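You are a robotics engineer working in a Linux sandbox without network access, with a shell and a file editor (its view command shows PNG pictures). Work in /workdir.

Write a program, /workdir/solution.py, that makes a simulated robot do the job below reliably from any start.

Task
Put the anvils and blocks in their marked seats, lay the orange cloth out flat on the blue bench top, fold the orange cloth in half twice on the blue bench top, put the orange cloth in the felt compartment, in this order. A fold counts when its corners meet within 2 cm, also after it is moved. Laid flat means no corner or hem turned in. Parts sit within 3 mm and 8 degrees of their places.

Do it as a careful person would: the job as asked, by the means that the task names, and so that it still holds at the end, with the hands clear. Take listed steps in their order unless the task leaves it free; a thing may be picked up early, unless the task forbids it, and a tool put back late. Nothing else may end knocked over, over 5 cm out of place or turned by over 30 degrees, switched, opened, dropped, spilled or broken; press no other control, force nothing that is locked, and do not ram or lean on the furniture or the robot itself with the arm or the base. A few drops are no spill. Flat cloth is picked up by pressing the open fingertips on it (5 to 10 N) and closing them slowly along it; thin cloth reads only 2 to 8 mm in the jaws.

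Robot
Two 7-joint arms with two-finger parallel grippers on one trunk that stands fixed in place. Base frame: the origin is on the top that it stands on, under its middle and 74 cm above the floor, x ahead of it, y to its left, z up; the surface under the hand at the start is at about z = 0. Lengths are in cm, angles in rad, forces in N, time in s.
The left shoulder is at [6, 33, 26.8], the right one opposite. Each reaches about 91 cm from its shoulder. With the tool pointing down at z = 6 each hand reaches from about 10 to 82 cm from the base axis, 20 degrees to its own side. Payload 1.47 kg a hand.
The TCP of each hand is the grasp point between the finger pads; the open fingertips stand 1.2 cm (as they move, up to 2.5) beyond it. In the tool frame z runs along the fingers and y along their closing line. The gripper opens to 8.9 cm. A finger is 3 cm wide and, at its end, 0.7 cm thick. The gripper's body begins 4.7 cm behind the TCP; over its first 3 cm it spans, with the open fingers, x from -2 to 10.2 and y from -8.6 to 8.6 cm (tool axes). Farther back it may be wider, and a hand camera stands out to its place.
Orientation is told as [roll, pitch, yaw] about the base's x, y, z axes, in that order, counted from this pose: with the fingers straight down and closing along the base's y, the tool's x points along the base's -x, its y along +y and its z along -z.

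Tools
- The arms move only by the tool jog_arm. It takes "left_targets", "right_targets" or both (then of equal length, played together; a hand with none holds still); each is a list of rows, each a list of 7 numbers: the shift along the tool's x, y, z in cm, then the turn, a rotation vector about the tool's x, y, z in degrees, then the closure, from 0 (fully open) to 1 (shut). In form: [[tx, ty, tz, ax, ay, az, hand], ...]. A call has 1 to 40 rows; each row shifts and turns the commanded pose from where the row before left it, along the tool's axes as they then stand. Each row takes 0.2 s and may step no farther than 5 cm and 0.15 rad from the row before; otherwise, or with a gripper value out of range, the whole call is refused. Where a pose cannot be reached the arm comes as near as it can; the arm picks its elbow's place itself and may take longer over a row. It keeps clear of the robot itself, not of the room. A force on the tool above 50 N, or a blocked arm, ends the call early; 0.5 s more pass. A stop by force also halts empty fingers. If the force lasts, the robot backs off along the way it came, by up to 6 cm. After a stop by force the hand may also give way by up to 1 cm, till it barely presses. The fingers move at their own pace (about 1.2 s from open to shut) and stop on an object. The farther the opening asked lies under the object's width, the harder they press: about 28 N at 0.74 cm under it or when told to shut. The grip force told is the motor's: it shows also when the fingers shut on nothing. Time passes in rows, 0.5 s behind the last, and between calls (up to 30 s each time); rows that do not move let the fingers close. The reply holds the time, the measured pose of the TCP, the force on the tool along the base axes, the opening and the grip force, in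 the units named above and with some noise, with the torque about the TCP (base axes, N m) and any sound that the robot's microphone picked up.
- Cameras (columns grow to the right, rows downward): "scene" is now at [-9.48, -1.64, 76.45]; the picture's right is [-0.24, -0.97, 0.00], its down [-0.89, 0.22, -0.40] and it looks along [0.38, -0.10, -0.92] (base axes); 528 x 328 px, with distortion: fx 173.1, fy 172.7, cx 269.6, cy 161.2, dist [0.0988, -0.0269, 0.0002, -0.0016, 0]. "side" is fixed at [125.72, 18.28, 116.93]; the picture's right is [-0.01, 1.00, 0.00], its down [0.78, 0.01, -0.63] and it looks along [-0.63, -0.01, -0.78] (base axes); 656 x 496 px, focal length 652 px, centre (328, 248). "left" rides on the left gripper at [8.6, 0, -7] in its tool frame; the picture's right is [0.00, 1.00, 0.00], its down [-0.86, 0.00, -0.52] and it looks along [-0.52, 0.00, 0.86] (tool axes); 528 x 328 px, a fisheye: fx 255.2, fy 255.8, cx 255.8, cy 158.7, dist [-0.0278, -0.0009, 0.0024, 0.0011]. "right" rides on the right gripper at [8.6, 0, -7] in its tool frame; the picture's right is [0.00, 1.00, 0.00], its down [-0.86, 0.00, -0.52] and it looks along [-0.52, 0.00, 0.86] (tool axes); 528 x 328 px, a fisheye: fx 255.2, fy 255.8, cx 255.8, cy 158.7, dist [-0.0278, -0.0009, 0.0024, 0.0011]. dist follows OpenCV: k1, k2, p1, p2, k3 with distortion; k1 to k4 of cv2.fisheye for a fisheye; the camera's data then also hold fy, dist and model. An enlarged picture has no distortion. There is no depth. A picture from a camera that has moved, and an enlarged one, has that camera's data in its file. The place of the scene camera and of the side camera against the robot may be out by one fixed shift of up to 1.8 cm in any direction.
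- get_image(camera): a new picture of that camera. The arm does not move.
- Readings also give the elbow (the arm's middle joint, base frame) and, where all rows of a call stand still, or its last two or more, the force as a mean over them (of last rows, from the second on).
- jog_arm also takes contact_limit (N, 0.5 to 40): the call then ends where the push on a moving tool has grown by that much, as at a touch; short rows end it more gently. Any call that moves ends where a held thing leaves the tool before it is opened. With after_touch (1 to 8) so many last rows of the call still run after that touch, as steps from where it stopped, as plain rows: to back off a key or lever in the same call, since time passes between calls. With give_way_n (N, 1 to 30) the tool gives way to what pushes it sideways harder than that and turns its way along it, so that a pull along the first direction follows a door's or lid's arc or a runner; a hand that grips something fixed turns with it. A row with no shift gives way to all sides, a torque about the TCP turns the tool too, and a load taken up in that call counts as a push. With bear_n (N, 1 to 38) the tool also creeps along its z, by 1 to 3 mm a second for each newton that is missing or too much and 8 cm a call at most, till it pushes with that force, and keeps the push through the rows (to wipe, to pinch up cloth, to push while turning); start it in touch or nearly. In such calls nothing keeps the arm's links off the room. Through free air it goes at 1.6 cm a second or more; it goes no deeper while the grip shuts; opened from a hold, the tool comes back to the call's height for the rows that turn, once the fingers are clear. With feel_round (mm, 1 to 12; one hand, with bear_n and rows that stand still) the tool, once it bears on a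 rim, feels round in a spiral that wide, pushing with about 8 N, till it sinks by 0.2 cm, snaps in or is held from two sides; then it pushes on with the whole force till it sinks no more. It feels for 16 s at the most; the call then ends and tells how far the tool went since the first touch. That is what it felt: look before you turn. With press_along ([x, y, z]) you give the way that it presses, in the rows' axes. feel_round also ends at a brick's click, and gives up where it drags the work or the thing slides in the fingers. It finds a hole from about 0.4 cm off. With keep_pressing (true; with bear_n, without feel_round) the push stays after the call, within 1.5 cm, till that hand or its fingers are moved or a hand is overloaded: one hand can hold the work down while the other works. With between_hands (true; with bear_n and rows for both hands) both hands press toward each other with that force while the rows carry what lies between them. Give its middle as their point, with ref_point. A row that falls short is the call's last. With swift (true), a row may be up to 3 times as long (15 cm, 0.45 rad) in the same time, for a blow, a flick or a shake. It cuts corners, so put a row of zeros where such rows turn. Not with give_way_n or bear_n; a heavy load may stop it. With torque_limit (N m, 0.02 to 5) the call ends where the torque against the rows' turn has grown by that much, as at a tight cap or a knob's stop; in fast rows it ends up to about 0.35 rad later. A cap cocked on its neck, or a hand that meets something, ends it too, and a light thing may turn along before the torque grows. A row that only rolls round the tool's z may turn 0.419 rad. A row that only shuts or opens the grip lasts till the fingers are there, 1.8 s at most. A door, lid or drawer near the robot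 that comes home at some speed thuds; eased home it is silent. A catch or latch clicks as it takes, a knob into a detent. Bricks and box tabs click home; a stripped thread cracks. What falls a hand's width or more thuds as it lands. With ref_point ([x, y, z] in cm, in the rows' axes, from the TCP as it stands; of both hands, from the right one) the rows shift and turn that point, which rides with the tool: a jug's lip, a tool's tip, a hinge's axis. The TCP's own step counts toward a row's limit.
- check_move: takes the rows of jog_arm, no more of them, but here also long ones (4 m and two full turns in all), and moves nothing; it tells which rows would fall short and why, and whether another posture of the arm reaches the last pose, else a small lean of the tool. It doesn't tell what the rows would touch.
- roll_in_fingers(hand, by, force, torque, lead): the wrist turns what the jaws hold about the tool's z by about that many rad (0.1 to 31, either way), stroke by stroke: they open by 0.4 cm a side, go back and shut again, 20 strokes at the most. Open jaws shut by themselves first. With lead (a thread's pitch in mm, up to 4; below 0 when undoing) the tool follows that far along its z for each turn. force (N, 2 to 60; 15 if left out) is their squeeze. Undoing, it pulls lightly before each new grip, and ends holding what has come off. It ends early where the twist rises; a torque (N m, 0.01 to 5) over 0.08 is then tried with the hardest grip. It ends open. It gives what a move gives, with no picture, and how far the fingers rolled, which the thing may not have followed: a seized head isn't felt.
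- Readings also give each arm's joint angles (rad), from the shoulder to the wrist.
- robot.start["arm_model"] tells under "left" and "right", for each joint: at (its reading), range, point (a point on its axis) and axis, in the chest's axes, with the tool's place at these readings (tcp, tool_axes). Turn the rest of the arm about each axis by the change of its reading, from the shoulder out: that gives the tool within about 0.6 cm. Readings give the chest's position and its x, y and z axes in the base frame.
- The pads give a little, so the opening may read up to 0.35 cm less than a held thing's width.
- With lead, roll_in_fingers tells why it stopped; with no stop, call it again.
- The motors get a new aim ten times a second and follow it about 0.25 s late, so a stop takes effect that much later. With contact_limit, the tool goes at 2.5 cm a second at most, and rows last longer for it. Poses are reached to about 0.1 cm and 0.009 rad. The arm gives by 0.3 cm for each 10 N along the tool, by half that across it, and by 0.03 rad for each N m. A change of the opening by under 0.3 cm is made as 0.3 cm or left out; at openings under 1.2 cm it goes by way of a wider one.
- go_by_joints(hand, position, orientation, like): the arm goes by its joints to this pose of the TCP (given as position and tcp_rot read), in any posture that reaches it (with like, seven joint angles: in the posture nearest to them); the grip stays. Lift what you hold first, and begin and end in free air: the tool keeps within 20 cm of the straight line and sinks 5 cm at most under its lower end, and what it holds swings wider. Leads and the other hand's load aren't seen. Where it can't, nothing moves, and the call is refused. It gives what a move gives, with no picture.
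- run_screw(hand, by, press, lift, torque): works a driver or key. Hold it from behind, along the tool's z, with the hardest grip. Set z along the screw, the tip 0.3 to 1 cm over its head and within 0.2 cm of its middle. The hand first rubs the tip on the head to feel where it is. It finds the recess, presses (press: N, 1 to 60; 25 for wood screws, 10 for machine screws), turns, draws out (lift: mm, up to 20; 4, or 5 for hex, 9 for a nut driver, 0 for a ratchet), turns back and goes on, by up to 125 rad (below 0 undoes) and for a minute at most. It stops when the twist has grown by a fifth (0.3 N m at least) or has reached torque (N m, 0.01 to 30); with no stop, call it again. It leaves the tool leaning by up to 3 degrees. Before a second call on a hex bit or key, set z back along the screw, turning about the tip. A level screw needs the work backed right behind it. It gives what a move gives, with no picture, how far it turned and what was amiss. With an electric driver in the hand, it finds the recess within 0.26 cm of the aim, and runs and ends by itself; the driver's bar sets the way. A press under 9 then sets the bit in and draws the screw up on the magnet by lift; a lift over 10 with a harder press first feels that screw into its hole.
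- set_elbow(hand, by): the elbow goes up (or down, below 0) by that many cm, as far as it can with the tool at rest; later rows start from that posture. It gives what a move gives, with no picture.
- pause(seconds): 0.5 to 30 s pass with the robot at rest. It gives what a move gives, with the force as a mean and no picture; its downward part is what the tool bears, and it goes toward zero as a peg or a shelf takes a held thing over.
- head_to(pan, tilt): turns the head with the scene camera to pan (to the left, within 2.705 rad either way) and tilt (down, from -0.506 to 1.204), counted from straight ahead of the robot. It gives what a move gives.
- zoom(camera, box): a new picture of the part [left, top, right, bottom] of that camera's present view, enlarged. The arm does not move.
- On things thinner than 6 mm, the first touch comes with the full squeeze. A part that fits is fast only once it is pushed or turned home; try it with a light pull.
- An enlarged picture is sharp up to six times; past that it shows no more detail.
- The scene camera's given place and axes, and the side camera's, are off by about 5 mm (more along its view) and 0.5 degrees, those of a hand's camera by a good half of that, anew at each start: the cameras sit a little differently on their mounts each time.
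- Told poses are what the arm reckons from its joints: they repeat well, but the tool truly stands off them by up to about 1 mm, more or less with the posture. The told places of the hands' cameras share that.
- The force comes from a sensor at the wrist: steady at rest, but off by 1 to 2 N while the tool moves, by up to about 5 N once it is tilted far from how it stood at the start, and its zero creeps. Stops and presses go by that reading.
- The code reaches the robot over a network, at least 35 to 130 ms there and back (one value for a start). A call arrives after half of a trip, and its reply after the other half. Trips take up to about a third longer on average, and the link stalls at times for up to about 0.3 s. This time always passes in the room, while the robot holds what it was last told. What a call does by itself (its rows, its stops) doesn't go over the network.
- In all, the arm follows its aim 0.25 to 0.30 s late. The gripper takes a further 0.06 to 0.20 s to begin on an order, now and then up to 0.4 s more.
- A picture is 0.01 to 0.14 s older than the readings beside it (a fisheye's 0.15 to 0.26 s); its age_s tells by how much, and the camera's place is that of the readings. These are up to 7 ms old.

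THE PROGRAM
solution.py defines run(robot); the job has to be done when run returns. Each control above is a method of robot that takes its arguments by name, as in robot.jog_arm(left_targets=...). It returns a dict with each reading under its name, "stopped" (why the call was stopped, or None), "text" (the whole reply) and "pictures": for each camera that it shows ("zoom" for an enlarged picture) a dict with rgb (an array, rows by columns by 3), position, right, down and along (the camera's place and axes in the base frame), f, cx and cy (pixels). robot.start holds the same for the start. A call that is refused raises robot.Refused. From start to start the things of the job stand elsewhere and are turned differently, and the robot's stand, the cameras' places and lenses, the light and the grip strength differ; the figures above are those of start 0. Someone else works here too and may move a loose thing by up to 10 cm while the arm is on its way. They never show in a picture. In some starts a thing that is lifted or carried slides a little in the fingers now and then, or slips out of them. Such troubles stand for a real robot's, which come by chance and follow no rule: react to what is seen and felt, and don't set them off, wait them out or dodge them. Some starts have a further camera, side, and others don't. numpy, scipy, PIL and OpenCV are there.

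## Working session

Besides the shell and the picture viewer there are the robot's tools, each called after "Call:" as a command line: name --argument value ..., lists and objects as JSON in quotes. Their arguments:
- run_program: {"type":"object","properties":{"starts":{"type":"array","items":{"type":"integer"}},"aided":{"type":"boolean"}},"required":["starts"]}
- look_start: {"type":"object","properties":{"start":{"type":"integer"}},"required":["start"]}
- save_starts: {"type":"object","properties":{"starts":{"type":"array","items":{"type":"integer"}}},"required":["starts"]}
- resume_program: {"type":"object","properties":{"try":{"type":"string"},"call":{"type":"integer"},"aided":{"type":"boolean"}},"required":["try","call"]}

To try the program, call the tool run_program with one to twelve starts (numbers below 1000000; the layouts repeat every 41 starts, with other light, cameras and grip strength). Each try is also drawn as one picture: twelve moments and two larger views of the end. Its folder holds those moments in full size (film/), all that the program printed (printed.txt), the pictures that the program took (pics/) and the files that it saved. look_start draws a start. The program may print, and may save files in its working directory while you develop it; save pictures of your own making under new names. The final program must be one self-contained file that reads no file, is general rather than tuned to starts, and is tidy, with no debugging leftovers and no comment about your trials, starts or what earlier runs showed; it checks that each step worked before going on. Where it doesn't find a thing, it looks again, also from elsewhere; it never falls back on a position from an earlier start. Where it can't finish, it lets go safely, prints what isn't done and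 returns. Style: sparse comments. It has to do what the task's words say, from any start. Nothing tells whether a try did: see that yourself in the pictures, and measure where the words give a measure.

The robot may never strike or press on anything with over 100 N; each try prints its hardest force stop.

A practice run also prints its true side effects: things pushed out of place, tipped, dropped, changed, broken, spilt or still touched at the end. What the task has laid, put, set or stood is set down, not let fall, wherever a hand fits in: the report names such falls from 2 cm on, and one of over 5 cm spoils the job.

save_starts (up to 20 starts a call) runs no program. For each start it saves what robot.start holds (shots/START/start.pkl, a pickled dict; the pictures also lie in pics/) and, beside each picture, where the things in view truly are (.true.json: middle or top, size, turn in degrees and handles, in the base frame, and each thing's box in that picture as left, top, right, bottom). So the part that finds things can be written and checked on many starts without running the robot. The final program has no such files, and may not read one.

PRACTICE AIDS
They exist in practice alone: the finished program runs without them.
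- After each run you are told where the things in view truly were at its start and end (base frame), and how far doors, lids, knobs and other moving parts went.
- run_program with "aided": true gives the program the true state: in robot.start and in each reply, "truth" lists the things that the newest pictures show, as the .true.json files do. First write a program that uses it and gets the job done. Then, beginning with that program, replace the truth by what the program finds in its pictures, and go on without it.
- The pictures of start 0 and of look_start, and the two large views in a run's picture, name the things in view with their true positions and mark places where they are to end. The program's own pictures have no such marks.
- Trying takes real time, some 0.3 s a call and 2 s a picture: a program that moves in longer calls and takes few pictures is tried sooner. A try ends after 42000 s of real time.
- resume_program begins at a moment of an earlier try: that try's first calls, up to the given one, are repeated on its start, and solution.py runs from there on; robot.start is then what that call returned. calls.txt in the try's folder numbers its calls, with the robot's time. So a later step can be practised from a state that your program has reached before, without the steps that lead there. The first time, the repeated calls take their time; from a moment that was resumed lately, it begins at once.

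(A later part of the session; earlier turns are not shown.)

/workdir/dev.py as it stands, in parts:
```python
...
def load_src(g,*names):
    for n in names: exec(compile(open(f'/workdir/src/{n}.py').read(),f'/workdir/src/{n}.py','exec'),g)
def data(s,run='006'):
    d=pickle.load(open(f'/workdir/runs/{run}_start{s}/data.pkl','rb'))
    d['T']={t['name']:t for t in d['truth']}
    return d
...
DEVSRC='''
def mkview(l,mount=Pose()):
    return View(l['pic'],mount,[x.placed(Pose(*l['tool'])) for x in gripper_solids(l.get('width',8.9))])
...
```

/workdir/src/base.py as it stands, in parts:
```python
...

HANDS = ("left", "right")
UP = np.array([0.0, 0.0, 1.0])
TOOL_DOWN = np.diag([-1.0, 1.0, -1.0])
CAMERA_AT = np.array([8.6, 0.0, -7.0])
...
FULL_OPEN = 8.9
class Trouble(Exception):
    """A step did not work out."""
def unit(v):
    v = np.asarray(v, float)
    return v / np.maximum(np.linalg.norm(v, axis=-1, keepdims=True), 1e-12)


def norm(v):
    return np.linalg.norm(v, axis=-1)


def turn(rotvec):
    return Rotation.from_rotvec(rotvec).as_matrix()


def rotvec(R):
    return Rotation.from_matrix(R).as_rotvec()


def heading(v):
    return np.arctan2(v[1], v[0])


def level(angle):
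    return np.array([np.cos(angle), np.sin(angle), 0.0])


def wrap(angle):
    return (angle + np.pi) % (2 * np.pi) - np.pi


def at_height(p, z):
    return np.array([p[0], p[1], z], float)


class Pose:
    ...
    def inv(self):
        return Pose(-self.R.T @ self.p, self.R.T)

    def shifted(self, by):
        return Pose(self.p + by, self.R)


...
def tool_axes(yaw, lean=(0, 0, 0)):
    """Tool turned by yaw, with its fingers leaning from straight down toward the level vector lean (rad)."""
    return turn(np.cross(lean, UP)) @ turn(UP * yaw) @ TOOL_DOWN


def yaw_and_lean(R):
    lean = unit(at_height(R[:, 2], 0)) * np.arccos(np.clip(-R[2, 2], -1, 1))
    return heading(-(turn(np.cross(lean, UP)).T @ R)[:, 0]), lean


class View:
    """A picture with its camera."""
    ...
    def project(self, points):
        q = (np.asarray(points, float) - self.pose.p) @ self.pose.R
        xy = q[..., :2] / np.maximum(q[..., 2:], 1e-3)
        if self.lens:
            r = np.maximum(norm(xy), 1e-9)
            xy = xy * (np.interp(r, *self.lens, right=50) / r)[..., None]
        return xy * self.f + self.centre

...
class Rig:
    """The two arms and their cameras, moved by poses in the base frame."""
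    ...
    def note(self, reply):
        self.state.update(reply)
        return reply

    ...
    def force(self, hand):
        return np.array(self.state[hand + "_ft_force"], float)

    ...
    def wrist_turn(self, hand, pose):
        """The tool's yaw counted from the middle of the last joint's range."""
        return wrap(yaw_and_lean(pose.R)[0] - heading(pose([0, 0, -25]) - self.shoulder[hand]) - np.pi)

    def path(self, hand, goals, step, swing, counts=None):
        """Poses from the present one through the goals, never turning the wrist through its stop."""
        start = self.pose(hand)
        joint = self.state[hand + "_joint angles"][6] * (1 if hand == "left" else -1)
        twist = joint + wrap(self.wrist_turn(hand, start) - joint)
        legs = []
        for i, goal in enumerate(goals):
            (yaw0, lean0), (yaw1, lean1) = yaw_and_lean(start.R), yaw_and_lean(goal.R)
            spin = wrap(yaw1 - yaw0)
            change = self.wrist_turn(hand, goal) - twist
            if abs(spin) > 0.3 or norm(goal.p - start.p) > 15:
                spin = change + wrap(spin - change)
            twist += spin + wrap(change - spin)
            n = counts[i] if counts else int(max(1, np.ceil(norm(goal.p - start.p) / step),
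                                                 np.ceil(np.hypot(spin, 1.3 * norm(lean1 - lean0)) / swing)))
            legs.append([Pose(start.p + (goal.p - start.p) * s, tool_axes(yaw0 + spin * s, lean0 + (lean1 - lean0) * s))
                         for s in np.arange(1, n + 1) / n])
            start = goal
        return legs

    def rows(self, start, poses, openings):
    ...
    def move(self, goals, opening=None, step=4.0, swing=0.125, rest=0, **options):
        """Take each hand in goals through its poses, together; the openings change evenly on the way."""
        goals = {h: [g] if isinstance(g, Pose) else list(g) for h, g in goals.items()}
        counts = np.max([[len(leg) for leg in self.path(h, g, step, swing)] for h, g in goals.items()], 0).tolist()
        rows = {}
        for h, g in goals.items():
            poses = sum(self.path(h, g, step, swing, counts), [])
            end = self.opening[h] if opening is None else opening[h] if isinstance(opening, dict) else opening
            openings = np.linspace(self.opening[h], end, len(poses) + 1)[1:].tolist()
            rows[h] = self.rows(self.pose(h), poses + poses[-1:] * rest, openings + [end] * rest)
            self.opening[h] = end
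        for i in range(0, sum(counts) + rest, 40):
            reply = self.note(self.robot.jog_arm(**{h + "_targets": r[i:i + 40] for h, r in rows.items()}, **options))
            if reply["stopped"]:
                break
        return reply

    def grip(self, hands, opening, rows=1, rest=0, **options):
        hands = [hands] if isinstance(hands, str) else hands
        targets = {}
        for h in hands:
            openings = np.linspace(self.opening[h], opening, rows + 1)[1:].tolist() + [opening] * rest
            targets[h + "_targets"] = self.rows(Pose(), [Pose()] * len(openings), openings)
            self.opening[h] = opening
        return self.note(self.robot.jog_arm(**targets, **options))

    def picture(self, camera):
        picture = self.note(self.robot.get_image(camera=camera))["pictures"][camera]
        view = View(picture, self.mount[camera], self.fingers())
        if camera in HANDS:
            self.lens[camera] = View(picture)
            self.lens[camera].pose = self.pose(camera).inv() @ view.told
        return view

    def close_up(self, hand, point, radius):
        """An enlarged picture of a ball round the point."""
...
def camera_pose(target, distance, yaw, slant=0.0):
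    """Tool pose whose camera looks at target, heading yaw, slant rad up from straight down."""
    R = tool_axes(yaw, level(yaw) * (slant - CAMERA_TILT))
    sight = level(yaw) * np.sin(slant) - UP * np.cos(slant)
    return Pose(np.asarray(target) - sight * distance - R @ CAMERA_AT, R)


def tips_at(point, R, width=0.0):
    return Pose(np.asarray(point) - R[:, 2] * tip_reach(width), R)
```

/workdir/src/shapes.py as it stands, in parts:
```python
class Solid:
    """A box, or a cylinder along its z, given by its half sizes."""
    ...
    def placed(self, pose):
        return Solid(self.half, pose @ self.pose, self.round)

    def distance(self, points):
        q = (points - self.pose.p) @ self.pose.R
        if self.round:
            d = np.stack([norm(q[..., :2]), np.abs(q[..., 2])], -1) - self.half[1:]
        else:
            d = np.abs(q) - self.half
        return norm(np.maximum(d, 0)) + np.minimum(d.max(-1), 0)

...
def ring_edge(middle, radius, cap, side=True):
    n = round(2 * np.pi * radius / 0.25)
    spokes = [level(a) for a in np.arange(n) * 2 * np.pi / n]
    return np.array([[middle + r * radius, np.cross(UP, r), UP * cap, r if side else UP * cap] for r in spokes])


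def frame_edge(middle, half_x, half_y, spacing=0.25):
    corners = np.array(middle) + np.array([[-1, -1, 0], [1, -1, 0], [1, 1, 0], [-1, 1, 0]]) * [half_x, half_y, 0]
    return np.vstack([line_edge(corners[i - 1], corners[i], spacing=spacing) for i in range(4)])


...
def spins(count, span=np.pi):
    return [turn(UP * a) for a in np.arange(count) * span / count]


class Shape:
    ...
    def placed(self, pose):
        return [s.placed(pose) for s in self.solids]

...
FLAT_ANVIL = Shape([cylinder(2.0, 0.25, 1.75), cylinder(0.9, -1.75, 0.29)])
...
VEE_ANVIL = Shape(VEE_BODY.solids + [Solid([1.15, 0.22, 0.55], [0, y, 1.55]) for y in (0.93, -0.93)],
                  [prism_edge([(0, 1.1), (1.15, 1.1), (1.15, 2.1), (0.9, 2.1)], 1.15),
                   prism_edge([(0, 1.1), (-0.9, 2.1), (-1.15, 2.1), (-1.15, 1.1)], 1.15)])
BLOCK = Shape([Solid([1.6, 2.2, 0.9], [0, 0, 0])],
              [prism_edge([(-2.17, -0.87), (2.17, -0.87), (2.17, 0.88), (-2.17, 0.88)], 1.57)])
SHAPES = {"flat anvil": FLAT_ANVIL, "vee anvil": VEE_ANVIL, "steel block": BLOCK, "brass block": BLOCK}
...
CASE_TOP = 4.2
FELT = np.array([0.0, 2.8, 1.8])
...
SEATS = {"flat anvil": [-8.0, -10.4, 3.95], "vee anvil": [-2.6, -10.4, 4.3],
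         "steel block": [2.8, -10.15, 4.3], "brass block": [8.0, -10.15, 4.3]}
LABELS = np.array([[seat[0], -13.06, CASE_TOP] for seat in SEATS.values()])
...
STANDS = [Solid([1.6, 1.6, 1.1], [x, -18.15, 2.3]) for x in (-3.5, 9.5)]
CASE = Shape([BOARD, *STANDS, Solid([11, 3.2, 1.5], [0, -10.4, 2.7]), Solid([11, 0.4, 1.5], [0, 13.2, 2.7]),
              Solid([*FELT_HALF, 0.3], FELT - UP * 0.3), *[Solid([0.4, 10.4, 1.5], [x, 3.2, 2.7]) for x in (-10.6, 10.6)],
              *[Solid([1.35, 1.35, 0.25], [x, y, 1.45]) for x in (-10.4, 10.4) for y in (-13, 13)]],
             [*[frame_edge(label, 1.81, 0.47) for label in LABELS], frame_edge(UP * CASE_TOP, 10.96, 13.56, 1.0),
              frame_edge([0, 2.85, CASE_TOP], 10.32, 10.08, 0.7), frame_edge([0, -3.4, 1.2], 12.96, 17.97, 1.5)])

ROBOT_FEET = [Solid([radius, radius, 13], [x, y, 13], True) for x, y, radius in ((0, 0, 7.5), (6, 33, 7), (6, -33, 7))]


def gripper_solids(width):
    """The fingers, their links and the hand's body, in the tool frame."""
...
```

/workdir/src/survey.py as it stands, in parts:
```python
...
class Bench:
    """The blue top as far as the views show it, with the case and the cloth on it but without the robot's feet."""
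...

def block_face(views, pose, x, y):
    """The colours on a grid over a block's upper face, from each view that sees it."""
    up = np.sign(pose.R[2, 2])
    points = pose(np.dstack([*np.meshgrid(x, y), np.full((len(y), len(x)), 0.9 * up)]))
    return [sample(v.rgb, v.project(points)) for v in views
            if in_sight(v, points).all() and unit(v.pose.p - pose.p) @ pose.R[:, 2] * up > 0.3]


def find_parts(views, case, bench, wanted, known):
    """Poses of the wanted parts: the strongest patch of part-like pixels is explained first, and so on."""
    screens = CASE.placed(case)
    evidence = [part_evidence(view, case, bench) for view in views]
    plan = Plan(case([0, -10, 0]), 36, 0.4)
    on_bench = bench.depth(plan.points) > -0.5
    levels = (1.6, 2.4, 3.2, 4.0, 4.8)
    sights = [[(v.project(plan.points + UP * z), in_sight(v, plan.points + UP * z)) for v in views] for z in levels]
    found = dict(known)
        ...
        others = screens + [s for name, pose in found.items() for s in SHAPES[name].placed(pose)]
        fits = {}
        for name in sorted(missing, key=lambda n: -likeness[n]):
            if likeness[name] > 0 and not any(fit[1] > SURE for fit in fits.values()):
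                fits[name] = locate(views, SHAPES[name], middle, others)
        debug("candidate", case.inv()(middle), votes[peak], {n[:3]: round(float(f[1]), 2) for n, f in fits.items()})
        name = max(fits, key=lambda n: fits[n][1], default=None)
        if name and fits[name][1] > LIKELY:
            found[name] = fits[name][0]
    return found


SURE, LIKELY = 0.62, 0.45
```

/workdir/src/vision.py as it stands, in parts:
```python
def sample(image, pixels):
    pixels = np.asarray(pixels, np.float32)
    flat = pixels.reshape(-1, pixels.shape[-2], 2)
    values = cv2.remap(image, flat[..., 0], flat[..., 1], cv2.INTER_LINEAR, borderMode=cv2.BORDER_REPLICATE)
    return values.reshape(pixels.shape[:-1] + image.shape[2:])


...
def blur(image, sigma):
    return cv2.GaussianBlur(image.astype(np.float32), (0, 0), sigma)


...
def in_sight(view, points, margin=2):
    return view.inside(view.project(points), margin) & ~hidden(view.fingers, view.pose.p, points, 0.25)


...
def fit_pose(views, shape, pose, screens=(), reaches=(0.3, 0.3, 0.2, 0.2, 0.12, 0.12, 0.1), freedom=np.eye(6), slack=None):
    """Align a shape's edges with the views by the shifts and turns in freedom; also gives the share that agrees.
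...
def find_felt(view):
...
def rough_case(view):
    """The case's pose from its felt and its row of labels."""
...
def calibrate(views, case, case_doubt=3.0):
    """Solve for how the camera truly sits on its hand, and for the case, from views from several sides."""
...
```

```bash
cd /workdir; python - <<'E'
import re
p='src/base.py'; s=open(p).read()
s=s.replace('''def yaw_and_lean(R):
    lean = unit(at_height(R[:, 2], 0)) * np.arccos(np.clip(-R[2, 2], -1, 1))
    return heading(-(turn(np.cross(lean, UP)).T @ R)[:, 0]), lean
''','''def tool_yaw(R):
    return np.arctan2(-R[1, 0] - R[0, 1], R[1, 1] - R[0, 0])


def tool_lean(R):
    return unit(at_height(R[:, 2], 0)) * (np.pi - tilt_of(R))


def tilt_of(R):
    return np.arccos(np.clip(R[2, 2], -1, 1))
''')
s=s.replace("wrap(yaw_and_lean(pose.R)[0] - heading","wrap(tool_yaw(pose.R) - heading")
s=s.replace('''            (yaw0, lean0), (yaw1, lean1) = yaw_and_lean(start.R), yaw_and_lean(goal.R)
            spin = wrap(yaw1 - yaw0)
''','''            yaw0, lean0, lean1 = tool_yaw(start.R), tool_lean(start.R), tool_lean(goal.R)
            spin = wrap(tool_yaw(goal.R) - yaw0)
''')
s=s.replace('''    def grip(self, hands''','''    def route(self, hand, goal, height=16.0):
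        """Up, across and down to the goal."""
        ends = self.pose(hand), goal
        return [Pose(at_height(end.p, max(end.p[2], height)), end.R) for end in ends] + [goal]

    def travel(self, hand, goal, opening=None):
        reply = self.move({hand: self.route(hand, goal)}, opening, rest=2)
        if reply["stopped"]:
            raise Trouble(f"the {hand} hand was stopped on its way")

    def park(self, hand):
        place = self.shoulder[hand] * [1, 1.1, 1] + [26, 0, 2]
        if norm(self.pose(hand).p - place) > 3:
            twist = self.state[hand + "_joint angles"][6] * (1 if hand == "left" else -1)
            self.travel(hand, Pose(place, tool_axes(np.pi + np.clip(twist, -2.4, 2.4))))

    def reaches(self, hand, goals):
        poses = sum(self.path(hand, goals, 12.0, 0.5), [])
        try:
            reply = self.robot.check_move(**{hand + "_targets": self.rows(self.pose(hand), poses, [4.0] * len(poses))})
        except self.robot.Refused as refusal:
            debug("refused", str(refusal))
            return False
        debug("check", reply["text"][:300])
        return "fall short" not in reply["text"]

    def grip(self, hands''')
s=s.replace('HANDS = ("left", "right")\n','HANDS = ("left", "right")\nOTHER = {"left": "right", "right": "left"}\n')
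s=s.replace('''            if reply["stopped"]:
                break
''','''            debug("jog", {h: self.pose(h).p for h in rows}, reply["stopped"], "SHORT" * ("out of reach" in reply["text"]))
            if reply["stopped"]:
                break
''')
open(p,'w').write(s)

p='src/shapes.py'; s=open(p).read()
s=s.replace('''frame_edge([0, -3.4, 1.2], 12.96, 17.97, 1.5)])
''','''frame_edge([0, -3.4, 1.2], 12.96, 17.97, 1.5)])
SEAT_ROW = Shape(CASE.solids, [*[frame_edge(label, 1.81, 0.47) for label in LABELS],
                               frame_edge([0, -10.4, CASE_TOP], 10.96, 3.16, 0.6),
                               *[frame_edge(at_height(seat, CASE_TOP), 1.78, 2.39) if SHAPES[name] is BLOCK else
                                 ring_edge(at_height(seat, CASE_TOP), 1.075, 1, False) for name, seat in SEATS.items()]])
''')
s+='''

def gripper_points(width):
    """Points on the skin of the hand and of its camera, in the tool frame."""
    grid = np.stack(np.meshgrid(*[np.linspace(-1, 1, 5)] * 3), -1).reshape(-1, 3)
    grid = grid[np.abs(grid).max(1) == 1]
    camera = [Solid([2.0, 2.5, 2.4], [8.4, 0, -7.8]), Solid([3.0, 2.5, 1.5], [6.0, 0, -11.0])]
    return np.vstack([s.pose(grid * s.half) for s in gripper_solids(width) + camera])


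def gap(solids, points):
    """The least distance of the points from the solids and from the bench top."""
    low = points[points[:, 2] < max(9, points[:, 2].min() + 0.1)]
    return min([low[:, 2].min()] + [s.distance(low).min() for s in solids])
'''
open(p,'w').write(s)

p='src/survey.py'; s=open(p).read()
a=s.index('def block_face'); b=s.index('def find_parts')
s=s[:a]+'''def right_way_round(views, pose):
    """Of the four poses in which a block has the same outline, the one that puts its lettering where it is seen."""
    def lettering(option):
        points = option(np.dstack([*np.meshgrid(np.linspace(-1.15, 1.15, 47), np.linspace(-1.8, -1.1, 15)), np.full((15, 47), 0.9)]))
        patches = [np.log(sample(v.rgb, v.project(points)).mean(-1) + 10) for v in views
                   if in_sight(v, points).all() and unit(v.pose.p - option.p) @ option.R[:, 2] > 0.3]
        return np.mean([np.abs(blur(p, 1) - blur(p, 6)).mean() for p in patches] or 0.028)

    return max((Pose(pose.p, pose.R * signs) for signs in ([1, 1, 1], [-1, -1, 1], [1, -1, -1], [-1, 1, -1])), key=lettering)


'''+s[b:]
s=s.replace('''            found[name] = fits[name][0]
''','''            found[name] = right_way_round(views, fits[name][0]) if SHAPES[name] is BLOCK else fits[name][0]
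''')
s=s.replace('''

SURE, LIKELY = 0.62, 0.45
''','''

class Site:
    """The case and the bench round it, as the hand cameras have measured them."""

    def __init__(self, rig):
        self.rig = rig
        self.case = self.spot_case()
        self.views = self.measure("left", self.views_of_case)
        self.bench = Bench(self.views, self.case)

    def spot_case(self):
        rig, spots = self.rig, [np.array([32.0, y, 0]) for y in (0, 25, -15)]
        for pan in (None, -0.7, 0.0, 0.7):
            if pan is not None:
                rig.note(rig.robot.head_to(pan=pan, tilt=1.1))
            felt = find_felt(rig.picture("scene"))
            if felt is not None:
                spots.insert(0, felt)
                break
        rig.park("right")
        for spot in spots:
            for swing in (1.0, 2.2):
                rig.travel("left", camera_pose(spot, 40, heading(spot - rig.shoulder["left"]) + swing, 0.35))
                case = rough_case(rig.close_up("left", spot, 24))
                if case:
                    return case
        raise Trouble("the anvil case was not found")

    def measure(self, hand, take_views):
        """Calibrate a hand's camera on the case."""
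        for turned in (0.0, 0.25, -0.25):
            views = take_views(turned)
            mount, case, agreement = calibrate(views, self.case)
            debug("calibrated", hand, mount.p, np.degrees(rotvec(mount.R)), case.p, np.degrees(heading(case.R[:, 0])), agreement)
            if agreement > 0.35:
                self.rig.mount[hand], self.case = mount, case
                return views
        raise Trouble(f"the {hand} camera could not be calibrated")

    def views_of_case(self, turned=0.0):
        self.rig.park("right")
        views = []
        for yaw in np.radians([-45, 60, 180]) + heading(self.case.R[:, 0]) + turned:
            self.rig.travel("left", camera_pose(self.case([0, -5, 3]), 34, yaw, 0.42), FULL_OPEN)
            views.append(self.rig.close_up("left", self.case([0, -3, 3]), 17))
        return views

    def views_of_parts(self, turned=0.0, middle=None):
        self.rig.park("left")
        middle = self.case([1, -12, 2]) if middle is None else middle
        views = []
        for yaw, slant in np.radians([(-90, 8), (-175, 32), (-270, 32), (-335, 28)]):
            yaw += heading(self.case.R[:, 0]) + turned
            self.rig.travel("right", camera_pose(middle - 3 * self.case.R[:, 1] + 4 * level(yaw), 38, yaw, slant), FULL_OPEN)
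            views += [self.rig.close_up("right", middle, 25), self.rig.close_up("right", middle - 4 * self.case.R[:, 1], 15)]
        return views
''')
open(p,'w').write(s)
p='src/vision.py'; s=open(p).read()
s='''

SURE, LIKELY = 0.62, 0.45
'''+s
open(p,'w').write(s)
E
cat > src/parts.py <<'E'


def shoulder_height(name):
    """The level, in a part's own frame, that is flush with the case's top when it is seated."""
    return CASE_TOP - SEATS[name][2]


def grasps(name):
    """Ways to hold a part: the tool's pose in the part's frame, the width, and the share of its side under the pads."""
    body = SHAPES[name].solids[0]
    low, high = shoulder_height(name), body.pose.p[2] + body.half[2]
    side = np.stack(np.meshgrid(np.linspace(-1, 1, 7) * (0.3 if body.round else 1.3), 0, np.linspace(low, high, 9)), -1)
    for pitch in np.radians(np.arange(-180, 180, 7.5)):
        R = turn([0, pitch, 0]) @ TOOL_DOWN
        corner = 1.55 * abs(np.sin(pitch))
        for x in np.arange(-1.5, 1.6, 0.3):
            tips = Pose([x, 0, low + corner + 0.08 if abs(pitch) < 1.6 else high - corner - 0.25], R)
            on_pad = tips.inv()(side)
            cover = np.mean((np.abs(on_pad[..., 0]) < 1.45) & (on_pad[..., 2] < 0)) - 0.03 * abs(x)
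            if cover > 0.35 and (abs(x) < 0.7 or corner > 0.3):
                for spin in spins(24 if body.round else 4, 2 * np.pi):
                    width = 2 * (body.half[0] if body.round else np.abs(spin[:, 1]) @ body.half)
                    yield Pose(R=spin) @ tips_at(tips.p, R, width), round(width, 1), cover


def awkwardness(R):
    return (np.pi - tilt_of(R)) ** 2 + 2 * min(R[2, 0], 0) ** 2 + 2 * R[2, 1] ** 2


class Seating:
    """Puts the anvils and the blocks in their seats."""

    def __init__(self, site):
        self.site, self.rig = site, site.rig
        self.parts, self.seated, self.doubted, self.failed = {}, set(), {}, []
        self.take_in(site.measure("right", site.views_of_parts))

    def take_in(self, views):
        site, self.views = self.site, views
        site.views += views[::2]
        site.bench = Bench(site.views, site.case)
        self.parts = find_parts(views, site.case, site.bench, list(SHAPES), {n: self.parts[n] for n in self.seated})
        debug("found", self, views)

    def search(self, name, last_seen):
        spots = [self.site.case([u, v, 2]) for u, v in ((1, -12), (20, -14), (-14, -12), (5, 8))]
        for middle in ([] if last_seen is None else [at_height(last_seen + spots[0], 4) / 2]) + spots:
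            self.take_in(self.site.views_of_parts(middle=middle))
            if name in self.parts:
                return
        raise Trouble(f"the {name} was not found")

    def obstacles(self, name):
        others = [s for other, pose in self.parts.items() if other != name for s in SHAPES[other].placed(pose)]
        return CASE.placed(self.site.case) + others

    def in_seat(self, name, pose, case):
        local = case.inv() @ pose
        turned = 0 if SHAPES[name] is FLAT_ANVIL else wrap(2 * heading(local.R[:, 0])) / 2
        debug("seat error", name, local.p - SEATS[name], np.degrees([tilt_of(local.R), turned]))
        return norm(local.p - SEATS[name]) < 0.28 and max(tilt_of(local.R), abs(turned)) < np.radians(6)

    def at_rest(self, name, pose):
        """The measured pose, set right by what the part stands in or on."""
        shape, case = SHAPES[name], self.site.case
        upright = turn(UP * heading(pose.R[:, 0]))
        for stand in STANDS:
            place = case(stand.pose([0, 0, stand.half[2] - shoulder_height(name)]))
            if shape is not BLOCK and norm(pose.p - place) < 0.6 and tilt_of(pose.R) < 0.2:
                return Pose(place, upright)
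        if shape is BLOCK and tilt_of(pose.R) < 0.08:
            pose = Pose(pose.p, upright)
        rises = [z for z in np.arange(-0.2, 0.45, 0.04) if gap(CASE.placed(case), pose(shape.points) + UP * z) > 0.01]
        return pose.shifted(UP * rises[0]) if rises and rises[0] > -0.2 else pose

    def goals(self, name):
        """Lists of poses to take the part to, best first: its seat, else the felt, to be gripped anew there."""
        shape, case = SHAPES[name], self.site.case
        ways = {FLAT_ANVIL: 8, VEE_ANVIL: 2, BLOCK: 1}[shape]
        yield [case @ Pose(SEATS[name], spin) for spin in spins(ways, 2 * np.pi)]
        for tilt in (0, 90) if shape is BLOCK else (0, 68, 90):
            if tilt == 0 or np.radians(tilt + 10) < tilt_of(self.parts[name].R):
                R = turn([0, np.radians(tilt), 0])
                yield [case @ Pose(FELT - UP * (shape.points @ R[2]).min(), spin @ R) for spin in spins(8, 2 * np.pi)]

    def options(self, name, goals):
        rig, options = self.rig, []
        for grasp, width, cover in grasps(name):
            pick = self.parts[name] @ grasp
            if pick.R[2, 2] > -0.47 or abs(pick.R[2, 1]) > 0.6:
                continue
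            repeats = sum(norm(pick.p - f.p) < 2 and np.trace(pick.R.T @ f.R) > 2.7 for f in self.failed)
            for goal in goals:
                place = goal @ grasp
                for hand in HANDS if place.R[2, 2] < -0.47 else ():
                    twists = [rig.wrist_turn(hand, pose) for pose in (pick, place)]
                    spans = [norm((pose([0, 0, -25]) - rig.shoulder[hand])[:2]) for pose in (pick, place)]
                    if max(map(abs, twists)) < 2.75 and max(spans) < 72:
                        cost = (awkwardness(pick.R) + 1.6 * awkwardness(place.R) - 1.5 * cover + repeats
                                + 0.04 * abs(twists[0] - twists[1]) + 0.2 * sum(max(abs(t) - 2.2, 0) for t in twists)
                                + 0.05 * sum(max(24 - s, s - 64, 0) for s in spans) + 0.5 * (hand == "left"))
                        options.append((cost, hand, pick, place, width, goal))
        return sorted(options, key=lambda option: option[0])

    def plan(self, name):
        """The easiest free way to take the part on: hand, tool pose, width, opening and the part's goal."""
        rig, obstacles, skins, rooms = self.rig, self.obstacles(name) + ROBOT_FEET, {}, {}

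        def room(pose, width, rise=0.0):
            if width not in skins:
                skins[width] = gripper_points(width)
            if (pose, width, rise) not in rooms:
                rooms[pose, width, rise] = gap(obstacles, withdrawn(pose, rise)(skins[width]))
            return rooms[pose, width, rise]

        for goals in self.goals(name):
            options, beyond = self.options(name, goals), []
            for spare, margin in ((2.0, 0.2), (1.2, 0.12), (0.7, 0.03)):
                for cost, hand, pick, place, width, goal in options:
                    if spare > 1 and cost > options[0][0] + 1.6 / spare:
                        break
                    if any(room(pick, width + w, z) < margin for w, z in ((0, 0), (spare + 0.3, 0), (spare / 2, 0), (spare, 1.5))):
                        continue
                    if any(room(place, width + w, z) < m for w, z, m in ((0, 0, 0.03), (1.1, 0, 0.03), (1.1, 0.5, 0.25))):
                        continue
                    if any(h == hand and np.trace(a.T @ pick.R) + np.trace(b.T @ place.R) > 5.75 for h, a, b in beyond):
                        continue
                    rig.park(OTHER[hand])
                    if rig.reaches(hand, rig.route(hand, pick) + [pick.shifted(UP * 7), place.shifted(UP * 4), place]):
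                        debug("plan", name, hand, cost, options[0][0], spare, len(options), np.degrees(np.pi - np.array([tilt_of(pick.R), tilt_of(place.R)])), width, self.site.case.inv()(goal.p))
                        return hand, pick, width, width + spare, goal
                    beyond.append((hand, pick.R, place.R))
        raise Trouble(f"there is no free way to grip the {name}")

    def confirm(self, name, hand):
        """Look at the part from close by; it may have been moved since it was found."""
        shape, pose, screens = SHAPES[name], self.parts[name], self.obstacles(name)
        view = self.rig.close_up(hand, pose.p, 4.5)
        seen, agreement = fit_pose([view], shape, pose, screens)
        debug("confirm", name, view, pose, seen, agreement)
        again = name in self.doubted and norm(self.doubted[name] - pose.p) < 0.4
        if agreement < (0.2 if again else 0.4) or norm(np.cross(seen.p - pose.p, unit(pose.p - view.pose.p))) > 0.5:
            self.doubted[name] = pose.p
            raise Trouble(f"the {name} is no longer where it was")
        return self.at_rest(name, fit_pose([view] + self.views, shape, pose, screens, slack=[0.01] + [0.1] * len(self.views))[0])

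    def pick_up(self, name, hand, pick, width, opening):
        """Grip the part; gives its pose in the tool's frame."""
        rig = self.rig
        rig.travel(hand, withdrawn(pick, 5.5), FULL_OPEN - 1)
        pose = self.confirm(name, hand)
        pick = pick.shifted(pose.p - self.parts[name].p)
        self.failed.append(pick)
        rig.move({hand: withdrawn(pick, 4.5)}, opening, rest=2)
        rig.move({hand: pick}, step=0.45, contact_limit=6)
        if norm(rig.pose(hand).p - pick.p) > 0.35:
            raise Trouble(f"the fingers did not get round the {name}")
        rig.grip(hand, width - 1.0, rows=6, rest=2)
        debug("gripped", name, rig.width(hand), width, rig.force(hand))
        if abs(rig.width(hand) - width + 0.15) > 0.4:
            raise Trouble(f"the {name} is not properly in the fingers")
        held = rig.pose(hand).inv() @ pose
        squeezed = (pick.inv() @ self.parts[name]).R[1] if SHAPES[name] is BLOCK else unit(held.R[1] * [1, 1, 0])
        return Pose(held.p * [1, 0, 1], turn(np.cross(held.R @ squeezed, [0, 1, 0])) @ held.R)

    def carry(self, name, hand, held, goal):
        rig, obstacles = self.rig, self.obstacles(name)
        width, here, there = rig.width(hand), rig.pose(hand), goal @ held.inv()
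        points = np.vstack([gripper_points(width), held(SHAPES[name].points)])
        for height in np.arange(max(here.p[2] + 2.8, there.p[2]), 25, 0.5):
            route = [Pose(at_height(end.p, height), end.R) for end in (here, here, there, there)]
            if all(gap(obstacles, pose(points)) > 1.2 for leg in rig.path(hand, route, 1.5, 0.15)[1:] for pose in leg):
                break
        reply = rig.move({hand: [here.shifted(UP * z) for z in (0.3, 0.9, 1.8)] + route + [there]}, step=2.5, swing=0.11, rest=2)
        if reply["stopped"] or rig.width(hand) < width - 0.45:
            raise Trouble(f"the {name} did not stay in the fingers")

    def look_at_seat(self, name, hand, pose):
        """A close picture of the part at its seat, and the case's pose as that picture shows it."""
        view = self.rig.close_up(hand, pose.p, 7.5)
        screens = self.obstacles(name)[len(CASE.solids):] + SHAPES[name].placed(pose)
        case, agreement = fit_pose([view], SEAT_ROW, self.site.case, screens, freedom=np.eye(6)[:3])
        debug("seat row", name, view, self.site.case, case, agreement)
        return view, case if agreement > 0.3 and norm(case.p - self.site.case.p) < 0.6 else self.site.case

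    def aim(self, name, hand, held, goal):
        """See how the part sits in the fingers; gives that and the goal, both as the camera has them."""
        shape, tool = SHAPES[name], self.rig.pose(hand)
        pose = tool @ held
        view, case = self.look_at_seat(name, hand, pose)
        axes = [tool.R[:, 1]] + [pose.R[:, 2]] * (shape is VEE_ANVIL)
        freedom = np.vstack([np.eye(6)[:3], *[np.pad(axis, (3, 0)) for axis in axes]])
        seen, agreement = fit_pose([view], shape, pose, freedom=freedom)
        if agreement < SURE:
            guesses = [Pose(pose.p - UP * drop + tool.R[:, 0] * aside, turn(axes[0] * swing) @ pose.R)
                       for drop in (0, 0.5, 1.0) for aside in (-0.4, 0, 0.4) for swing in (-0.2, 0, 0.2)]
            seen, agreement = max((fit_pose([view], shape, g, freedom=freedom) for g in guesses), key=lambda fit: fit[1])
        debug("in hand", name, view, pose, seen, agreement)
        if agreement < 0.35:
            return held, goal
        return tool.inv() @ seen, goal.shifted(case.p - self.site.case.p)

    def lower(self, hand, target):
        """Down until the part bears; gives how far above the target the tool has stopped."""
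        self.rig.move({hand: target.shifted(-UP * 0.3)}, step=0.25, contact_limit=9)
        debug("lowered", self.rig.pose(hand).p - target.p, self.rig.force(hand), self.rig.width(hand))
        return self.rig.pose(hand).p[2] - target.p[2]

    def insert(self, name, hand, held, goal):
        rig = self.rig
        depth = shoulder_height(name) - SHAPES[name].foot
        self.carry(name, hand, held, goal.shifted(UP * (depth + 0.9)))
        for attempt in range(5):
            held, seat = self.aim(name, hand, held, goal)
            target = seat @ held.inv()
            above = target.shifted(UP * (depth + 0.4))
            correction = norm((above.p - rig.pose(hand).p)[:2]) + 4 * norm(rotvec(above.R.T @ rig.pose(hand).R))
            rig.move({hand: above}, step=0.5, swing=0.05, rest=1)
            if correction > 0.7 and attempt == 0:
                continue
            if self.lower(hand, target) < 0.45 * depth:
                return
            if rig.width(hand) < rig.opening[hand] + 0.3:
                raise Trouble(f"the {name} did not stay in the fingers")
            rig.grip(hand, rig.opening[hand], rows=5, bear_n=12, feel_round=4, press_along=(-target.R[2]).tolist())
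            debug("felt round", rig.state["text"][-400:], rig.pose(hand).p - target.p)
            if rig.pose(hand).p[2] - target.p[2] < 0.45 * depth:
                return
            rig.move({hand: rig.pose(hand).shifted(UP * (above.p[2] + 0.4 - rig.pose(hand).p[2]))}, step=0.5, rest=2)
        spare = Pose(self.site.case(FELT - UP * SHAPES[name].foot), goal.R)
        self.set_down(name, hand, held, spare)
        raise Trouble(f"the {name} did not go into its seat")

    def set_down(self, name, hand, held, goal):
        self.carry(name, hand, held, goal.shifted(UP * 1.2))
        self.lower(hand, goal @ held.inv())

    def let_go(self, hand):
        rig = self.rig
        if rig.pose(hand).p[2] < 14:
            if rig.width(hand) > rig.opening[hand] + 0.3:
                rig.grip(hand, rig.width(hand) + 1.2, rows=6, rest=2)
            rig.move({hand: [withdrawn(rig.pose(hand), z) for z in (0.3, 1.0, 4.0)]}, step=1.5, rest=2)

    def transfer(self, name):
        rig = self.rig
        self.parts[name] = self.at_rest(name, self.parts[name])
        hand, pick, width, opening, goal = self.plan(name)
        final = norm(goal.p - self.site.case(SEATS[name])) < 1
        try:
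            held = self.pick_up(name, hand, pick, width, opening)
            (self.insert if final else self.set_down)(name, hand, held, goal)
        except Trouble:
            if rig.width(hand) > rig.opening[hand] + 0.3:
                rig.move({hand: Pose(at_height(rig.pose(hand).p, 2), rig.pose(hand).R)}, step=0.4, contact_limit=5)
            raise
        finally:
            self.let_go(hand)
        self.failed.pop()
        self.parts[name] = goal
        if final:
            rig.grip(hand, FULL_OPEN - 1)
            view, case = self.look_at_seat(name, hand, goal)
            seen, agreement = fit_pose([view], SHAPES[name], goal.shifted(case.p - self.site.case.p), self.obstacles(name))
            debug("seated", name, view, goal, seen, agreement)
            if agreement > 0.4 and self.in_seat(name, seen, case):
                self.seated.add(name)

    def run(self):
        tries, last_seen = dict.fromkeys(SHAPES, 0), {}
        while len(self.seated) < len(SHAPES):
            name = min((n for n in SHAPES if n not in self.seated), key=lambda n: tries[n] // 3)
            if tries[name] >= 9:
                raise Trouble("not seated: " + ", ".join(n for n in SHAPES if n not in self.seated))
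            tries[name] += 1
            try:
                if name not in self.parts:
                    self.search(name, last_seen.get(name))
                if self.in_seat(name, self.parts[name], self.site.case):
                    self.seated.add(name)
                else:
                    self.transfer(name)
            except Trouble as trouble:
                print(trouble)
                debug("TROUBLE", str(trouble))
            if name in self.parts and name not in self.seated:
                last_seen[name] = self.parts.pop(name).p


def withdrawn(tool, distance):
    """The tool raised in the plane of its pads."""
    return tool.shifted(unit(UP - tool.R[:, 1] * tool.R[2, 1]) * distance)
E
cat > src/devhooks.py <<'E'


import pickle, time, traceback
np.set_printoptions(precision=2, suppress=True, linewidth=250)
DEV = dict(t0=time.time(), n=0, rig=None, log=open("log.txt", "w"))
TN = {'flat anvil': 'flat anvil', 'vee anvil': 'vee anvil', 'steel block': 'steel hardness block', 'brass block': 'brass hardness block'}


def plain(x):
    if isinstance(x, View):
        return dict(kind="view", rgb=x.rgb, told=plain(x.told), pose=plain(x.pose), f=x.f, centre=x.centre, lens=x.lens,
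                    fingers=[(s.half, plain(s.pose), s.round) for s in x.fingers])
    if isinstance(x, Pose):
        return dict(kind="pose", p=x.p, R=x.R)
    if isinstance(x, dict):
        return {k: plain(v) for k, v in x.items()}
    if isinstance(x, (list, tuple)):
        return [plain(v) for v in x]
    return x


def truth(name):
    for t in DEV["rig"].state.get("truth") or []:
        if t["name"] == TN.get(name, name):
            return t


def keep(tag, **items):
    DEV["n"] += 1
    rig = DEV["rig"]
    items.update(truth=rig.state.get("truth"), tools={h: rig.pose(h) for h in HANDS})
    pickle.dump(plain(items), open(f"d{DEV['n']:03d}_{tag.replace(' ', '_')}.pkl", "wb"))
    return f"#{DEV['n']}"


def debug(tag, *a):
    if tag == "found":
        job, views = a
        a = [keep(tag, views=views, parts=job.parts, case=job.site.case)]
        a += [(n[:3], job.site.case.inv()(p.p), round(np.degrees(tilt_of(p.R)))) for n, p in job.parts.items()]
    elif len(a) == 5 and isinstance(a[1], View):
        name, view, before, after, agreement = a
        t = truth(name)
        a = [keep(tag, name=name, view=view, before=before, after=after), name, "shift", after.p - before.p,
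             "turn", np.degrees(rotvec(after.R @ before.R.T)), agreement]
        if t and tag != "seat row":
            a += ["seen-true", after.p - t["centre"], "tilt", np.degrees(tilt_of(after.R)), t["tilt"], "yaw", t["yaw"]]
    elif a and isinstance(a[0], dict) and a[0].pop("keep", 0):
        a = [keep(tag, **a[0]), *a[1:]]
    sim = DEV["rig"].state.get("time", 0) if DEV["rig"] else 0
    text = " ".join(f"{x:.2f}" if isinstance(x, float) else str(x) for x in a).replace("array", "").replace("\n", " | ")
    print(f"[{sim:.0f} {time.time() - DEV['t0']:.0f}] {tag}: {text}", file=DEV["log"], flush=True)
E
cat > src/run_parts.py <<'E'


def run(robot):
    rig = DEV["rig"] = Rig(robot)
    try:
        Seating(Site(rig)).run()
        rig.park("right")
    except Exception:
        debug("CRASH", traceback.format_exc())
        print("crash")
E
cat > build.sh <<'E'
#!/bin/bash
# usage: build.sh main-file [more modules]
cd /workdir/src
m=$1
C=""; [ -f cloth.py ] && C=cloth.py
cat base.py shapes.py vision.py survey.py parts.py $C devhooks.py $m.py > ../solution.py
python -m pyflakes ../solution.py 2>/dev/null || python -m py_compile ../solution.py
E
chmod +x build.sh; ./build.sh run_parts
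cat >> dev.py <<'E'
DEVSRC+='''
def unplain(x):
    if isinstance(x,dict):
        if x.get('kind')=='pose': return Pose(x['p'],x['R'])
        if x.get('kind')=='view':
            v=View.__new__(View); v.rgb=x['rgb']; v.tone=None; v.told=unplain(x['told']); v.pose=unplain(x['pose']); v.f=x['f']; v.centre=x['centre']; v.lens=x['lens']
            v.size=np.array(v.rgb.shape[1::-1]); v.fingers=[Solid(h,unplain(p),r) for h,p,r in x['fingers']]; return v
        return {k:unplain(v) for k,v in x.items()}
    if isinstance(x,list): return [unplain(v) for v in x]
    return x
def kept(run,s,n):
    f=glob.glob(f'/workdir/runs/{run:03d}_start{s}/d{n:03d}_*.pkl' if isinstance(n,int) else f'/workdir/runs/{run:03d}_start{s}/d*_{n}.pkl')
    return unplain(pickle.load(open(f[0],'rb'))) if isinstance(n,int) else [unplain(pickle.load(open(g,'rb'))) for g in sorted(f)]
'''
E
cat > t6.py <<'E'
from dev import *
load_src(globals(),'base','shapes','vision','survey','parts'); exec(DEVSRC)
def debug(*a):
    if a[0]=='plan': print('   ',*[round(x,2) if isinstance(x,float) else x for x in a[1:]])
for s in S:
    d=data(s); m,case,res=pickle.load(open(f'runs/006_start{s}/fit.pkl','rb')); m=Pose(*m)
    class R: start=pickle.load(open(f'shots/{s}/start.pkl','rb'))
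    rig=Rig(R); rig.park=lambda h:None; rig.reaches=lambda h,g:True
    site=Site.__new__(Site); site.rig=rig; site.case=Pose(*case)
    J=Seating.__new__(Seating); J.site=site; J.rig=rig; J.failed=[]
    W=[mkview(l,m) for l in d['log'] if l['tag']=='wide']
    J.parts={n:right_way_round(W,Pose(*p)) if SHAPES[n] is BLOCK else Pose(*p) for n,p in res.items()}
    print(s)
    for n in SHAPES:
        t=time.time(); J.parts[n]=J.at_rest(n,J.parts[n])
        for k in range(3):
            try: g=J.plan(n)[-1]
            except Trouble as e: print(e); break
            J.parts[n]=g
            if norm(g.p-site.case(SEATS[n]))<1: break
        if time.time()-t>5: print('      time',time.time()-t)
E
OMP_NUM_THREADS=1 python t6.py
```

```text
0
    flat anvil right 1.81 1.75 2.0 1478 [28.3 60. ] 4.0 [ -8.   -10.4    3.95]
    vee anvil right -1.07 -1.32 2.0 6539 [7.5 7.5] 3.4 [ -2.6 -10.4   4.3]
    steel block right -1.29 -1.29 2.0 196 [0. 0.] 4.4 [  2.8  -10.15   4.3 ]
    brass block right -1.28 -1.28 2.0 153 [0. 0.] 4.4 [  8.   -10.15   4.3 ]
1
    flat anvil right -1.32 -1.32 2.0 26463 [3.61 0.  ] 4.0 [ -8.   -10.4    3.95]
    vee anvil right -1.07 -1.32 2.0 6532 [7.5 7.5] 3.4 [ -2.6 -10.4   4.3]
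    steel block right -1.32 -1.32 2.0 198 [0. 0.] 3.2 [  2.8  -10.15   4.3 ]
    brass block right -1.33 -1.33 2.0 198 [0. 0.] 3.2 [  8.   -10.15   4.3 ]
2
    flat anvil right 1.42 1.38 2.0 2050 [58.8 30. ] 4.0 [0.   2.8  3.76]
    flat anvil right 1.9 1.83 2.0 2475 [30. 60.] 4.0 [ -8.   -10.4    3.95]
    vee anvil right -1.04 -1.32 2.0 6294 [7.5 7.5] 3.4 [ -2.6 -10.4   4.3]
    steel block right -1.16 -1.16 2.0 179 [0. 0.] 3.2 [  2.8  -10.15   4.3 ]
    brass block right -0.88 -0.88 2.0 108 [20.94  0.  ] 4.4 [  8.   -10.15   4.3 ]
3
    flat anvil right -1.33 -1.33 2.0 28328 [0. 0.] 4.0 [ -8.   -10.4    3.95]
    vee anvil right -1.01 -1.25 2.0 5955 [8.45 7.5 ] 3.4 [ -2.6 -10.4   4.3]
    steel block right -0.74 -0.74 2.0 121 [22.52  0.  ] 3.2 [  2.8  -10.15   4.3 ]
    brass block right -1.09 -1.09 2.0 113 [23.24  0.  ] 4.4 [  8.   -10.15   4.3 ]
4
    flat anvil right -1.31 -1.31 2.0 26552 [4.48 0.  ] 4.0 [ -8.   -10.4    3.95]
    vee anvil right 0.65 0.31 2.0 589 [54.93 15.  ] 3.4 [ -2.6 -10.4   4.3]
    steel block right -1.32 -1.32 2.0 198 [0. 0.] 3.2 [  2.8  -10.15   4.3 ]
    brass block right -1.33 -1.33 2.0 198 [0. 0.] 3.2 [  8.   -10.15   4.3 ]
7
    flat anvil right -1.32 -1.32 2.0 26847 [2.05 0.  ] 4.0 [ -8.   -10.4    3.95]
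    vee anvil right -1.16 -1.16 2.0 4806 [17.3  0. ] 3.4 [ -2.6 -10.4   4.3]
    steel block right -1.32 -1.32 2.0 198 [0. 0.] 3.2 [  2.8  -10.15   4.3 ]
    brass block right -1.22 -1.22 2.0 148 [0. 0.] 3.2 [  8.   -10.15   4.3 ]
9
    flat anvil right -1.33 -1.33 2.0 28306 [0. 0.] 4.0 [ -8.   -10.4    3.95]
    vee anvil right 0.26 0.22 2.0 523 [61.67  7.5 ] 3.4 [ -2.6 -10.4   4.3]
    steel block right -1.3 -1.3 2.0 192 [0. 0.] 4.4 [  2.8  -10.15   4.3 ]
    brass block right -1.33 -1.33 2.0 198 [0. 0.] 3.2 [  8.   -10.15   4.3 ]
11
    flat anvil right -1.33 -1.33 2.0 28248 [0. 0.] 4.0 [ -8.   -10.4    3.95]
    vee anvil right -1.32 -1.32 2.0 6692 [0.41 0.  ] 3.4 [ -2.6 -10.4   4.3]
    steel block right -0.49 -0.49 2.0 103 [23.66  7.5 ] 4.4 [  2.8  -10.15   4.3 ]
    brass block right -1.33 -1.33 2.0 198 [0. 0.] 3.2 [  8.   -10.15   4.3 ]
12
    flat anvil right -1.31 -1.31 2.0 26321 [1.49 0.  ] 4.0 [ -8.   -10.4    3.95]
    vee anvil right -1.06 -1.32 2.0 6427 [7.5 7.5] 3.4 [ -2.6 -10.4   4.3]
    steel block left -0.52 -0.52 2.0 177 [22.69  0.  ] 4.4 [  2.8  -10.15   4.3 ]
    brass block right -1.32 -1.32 2.0 198 [0. 0.] 3.2 [  8.   -10.15   4.3 ]
13
    flat anvil right -1.32 -1.32 2.0 26194 [3.21 0.  ] 4.0 [ -8.   -10.4    3.95]
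    vee anvil right -1.3 -1.3 2.0 5926 [0.74 0.  ] 3.4 [ -2.6 -10.4   4.3]
    steel block right -0.92 -0.92 2.0 132 [17.6  0. ] 3.2 [  2.8  -10.15   4.3 ]
    brass block right -1.26 -1.26 2.0 146 [0. 0.] 3.2 [  8.   -10.15   4.3 ]
15
    flat anvil right 0.58 0.58 2.0 4148 [15.98 52.5 ] 4.0 [ -8.   -10.4    3.95]
    vee anvil right -1.07 -1.32 2.0 6535 [7.5 7.5] 3.4 [ -2.6 -10.4   4.3]
    steel block right -1.32 -1.32 2.0 198 [0. 0.] 3.2 [  2.8  -10.15   4.3 ]
    brass block right -1.33 -1.33 2.0 198 [0. 0.] 3.2 [  8.   -10.15   4.3 ]
22
    flat anvil right 0.01 -0.04 2.0 4192 [55.29  7.5 ] 4.0 [ -8.   -10.4    3.95]
    vee anvil right -1.04 -1.32 2.0 6291 [7.5 7.5] 3.4 [ -2.6 -10.4   4.3]
    steel block right -1.16 -1.16 2.0 190 [0. 0.] 3.2 [  2.8  -10.15   4.3 ]
    brass block right -1.32 -1.32 2.0 194 [0. 0.] 3.2 [  8.   -10.15   4.3 ]
```

```bash
cd /workdir; sed -i 's/low + corner + 0.08/low + corner + 0.14/; s/((2.0, 0.2), (1.2, 0.12), (0.7, 0.03))/((2.0, 0.13), (1.2, 0.1), (0.7, 0.03))/' src/parts.py; ./build.sh run_parts
```

```text
(no output)
```

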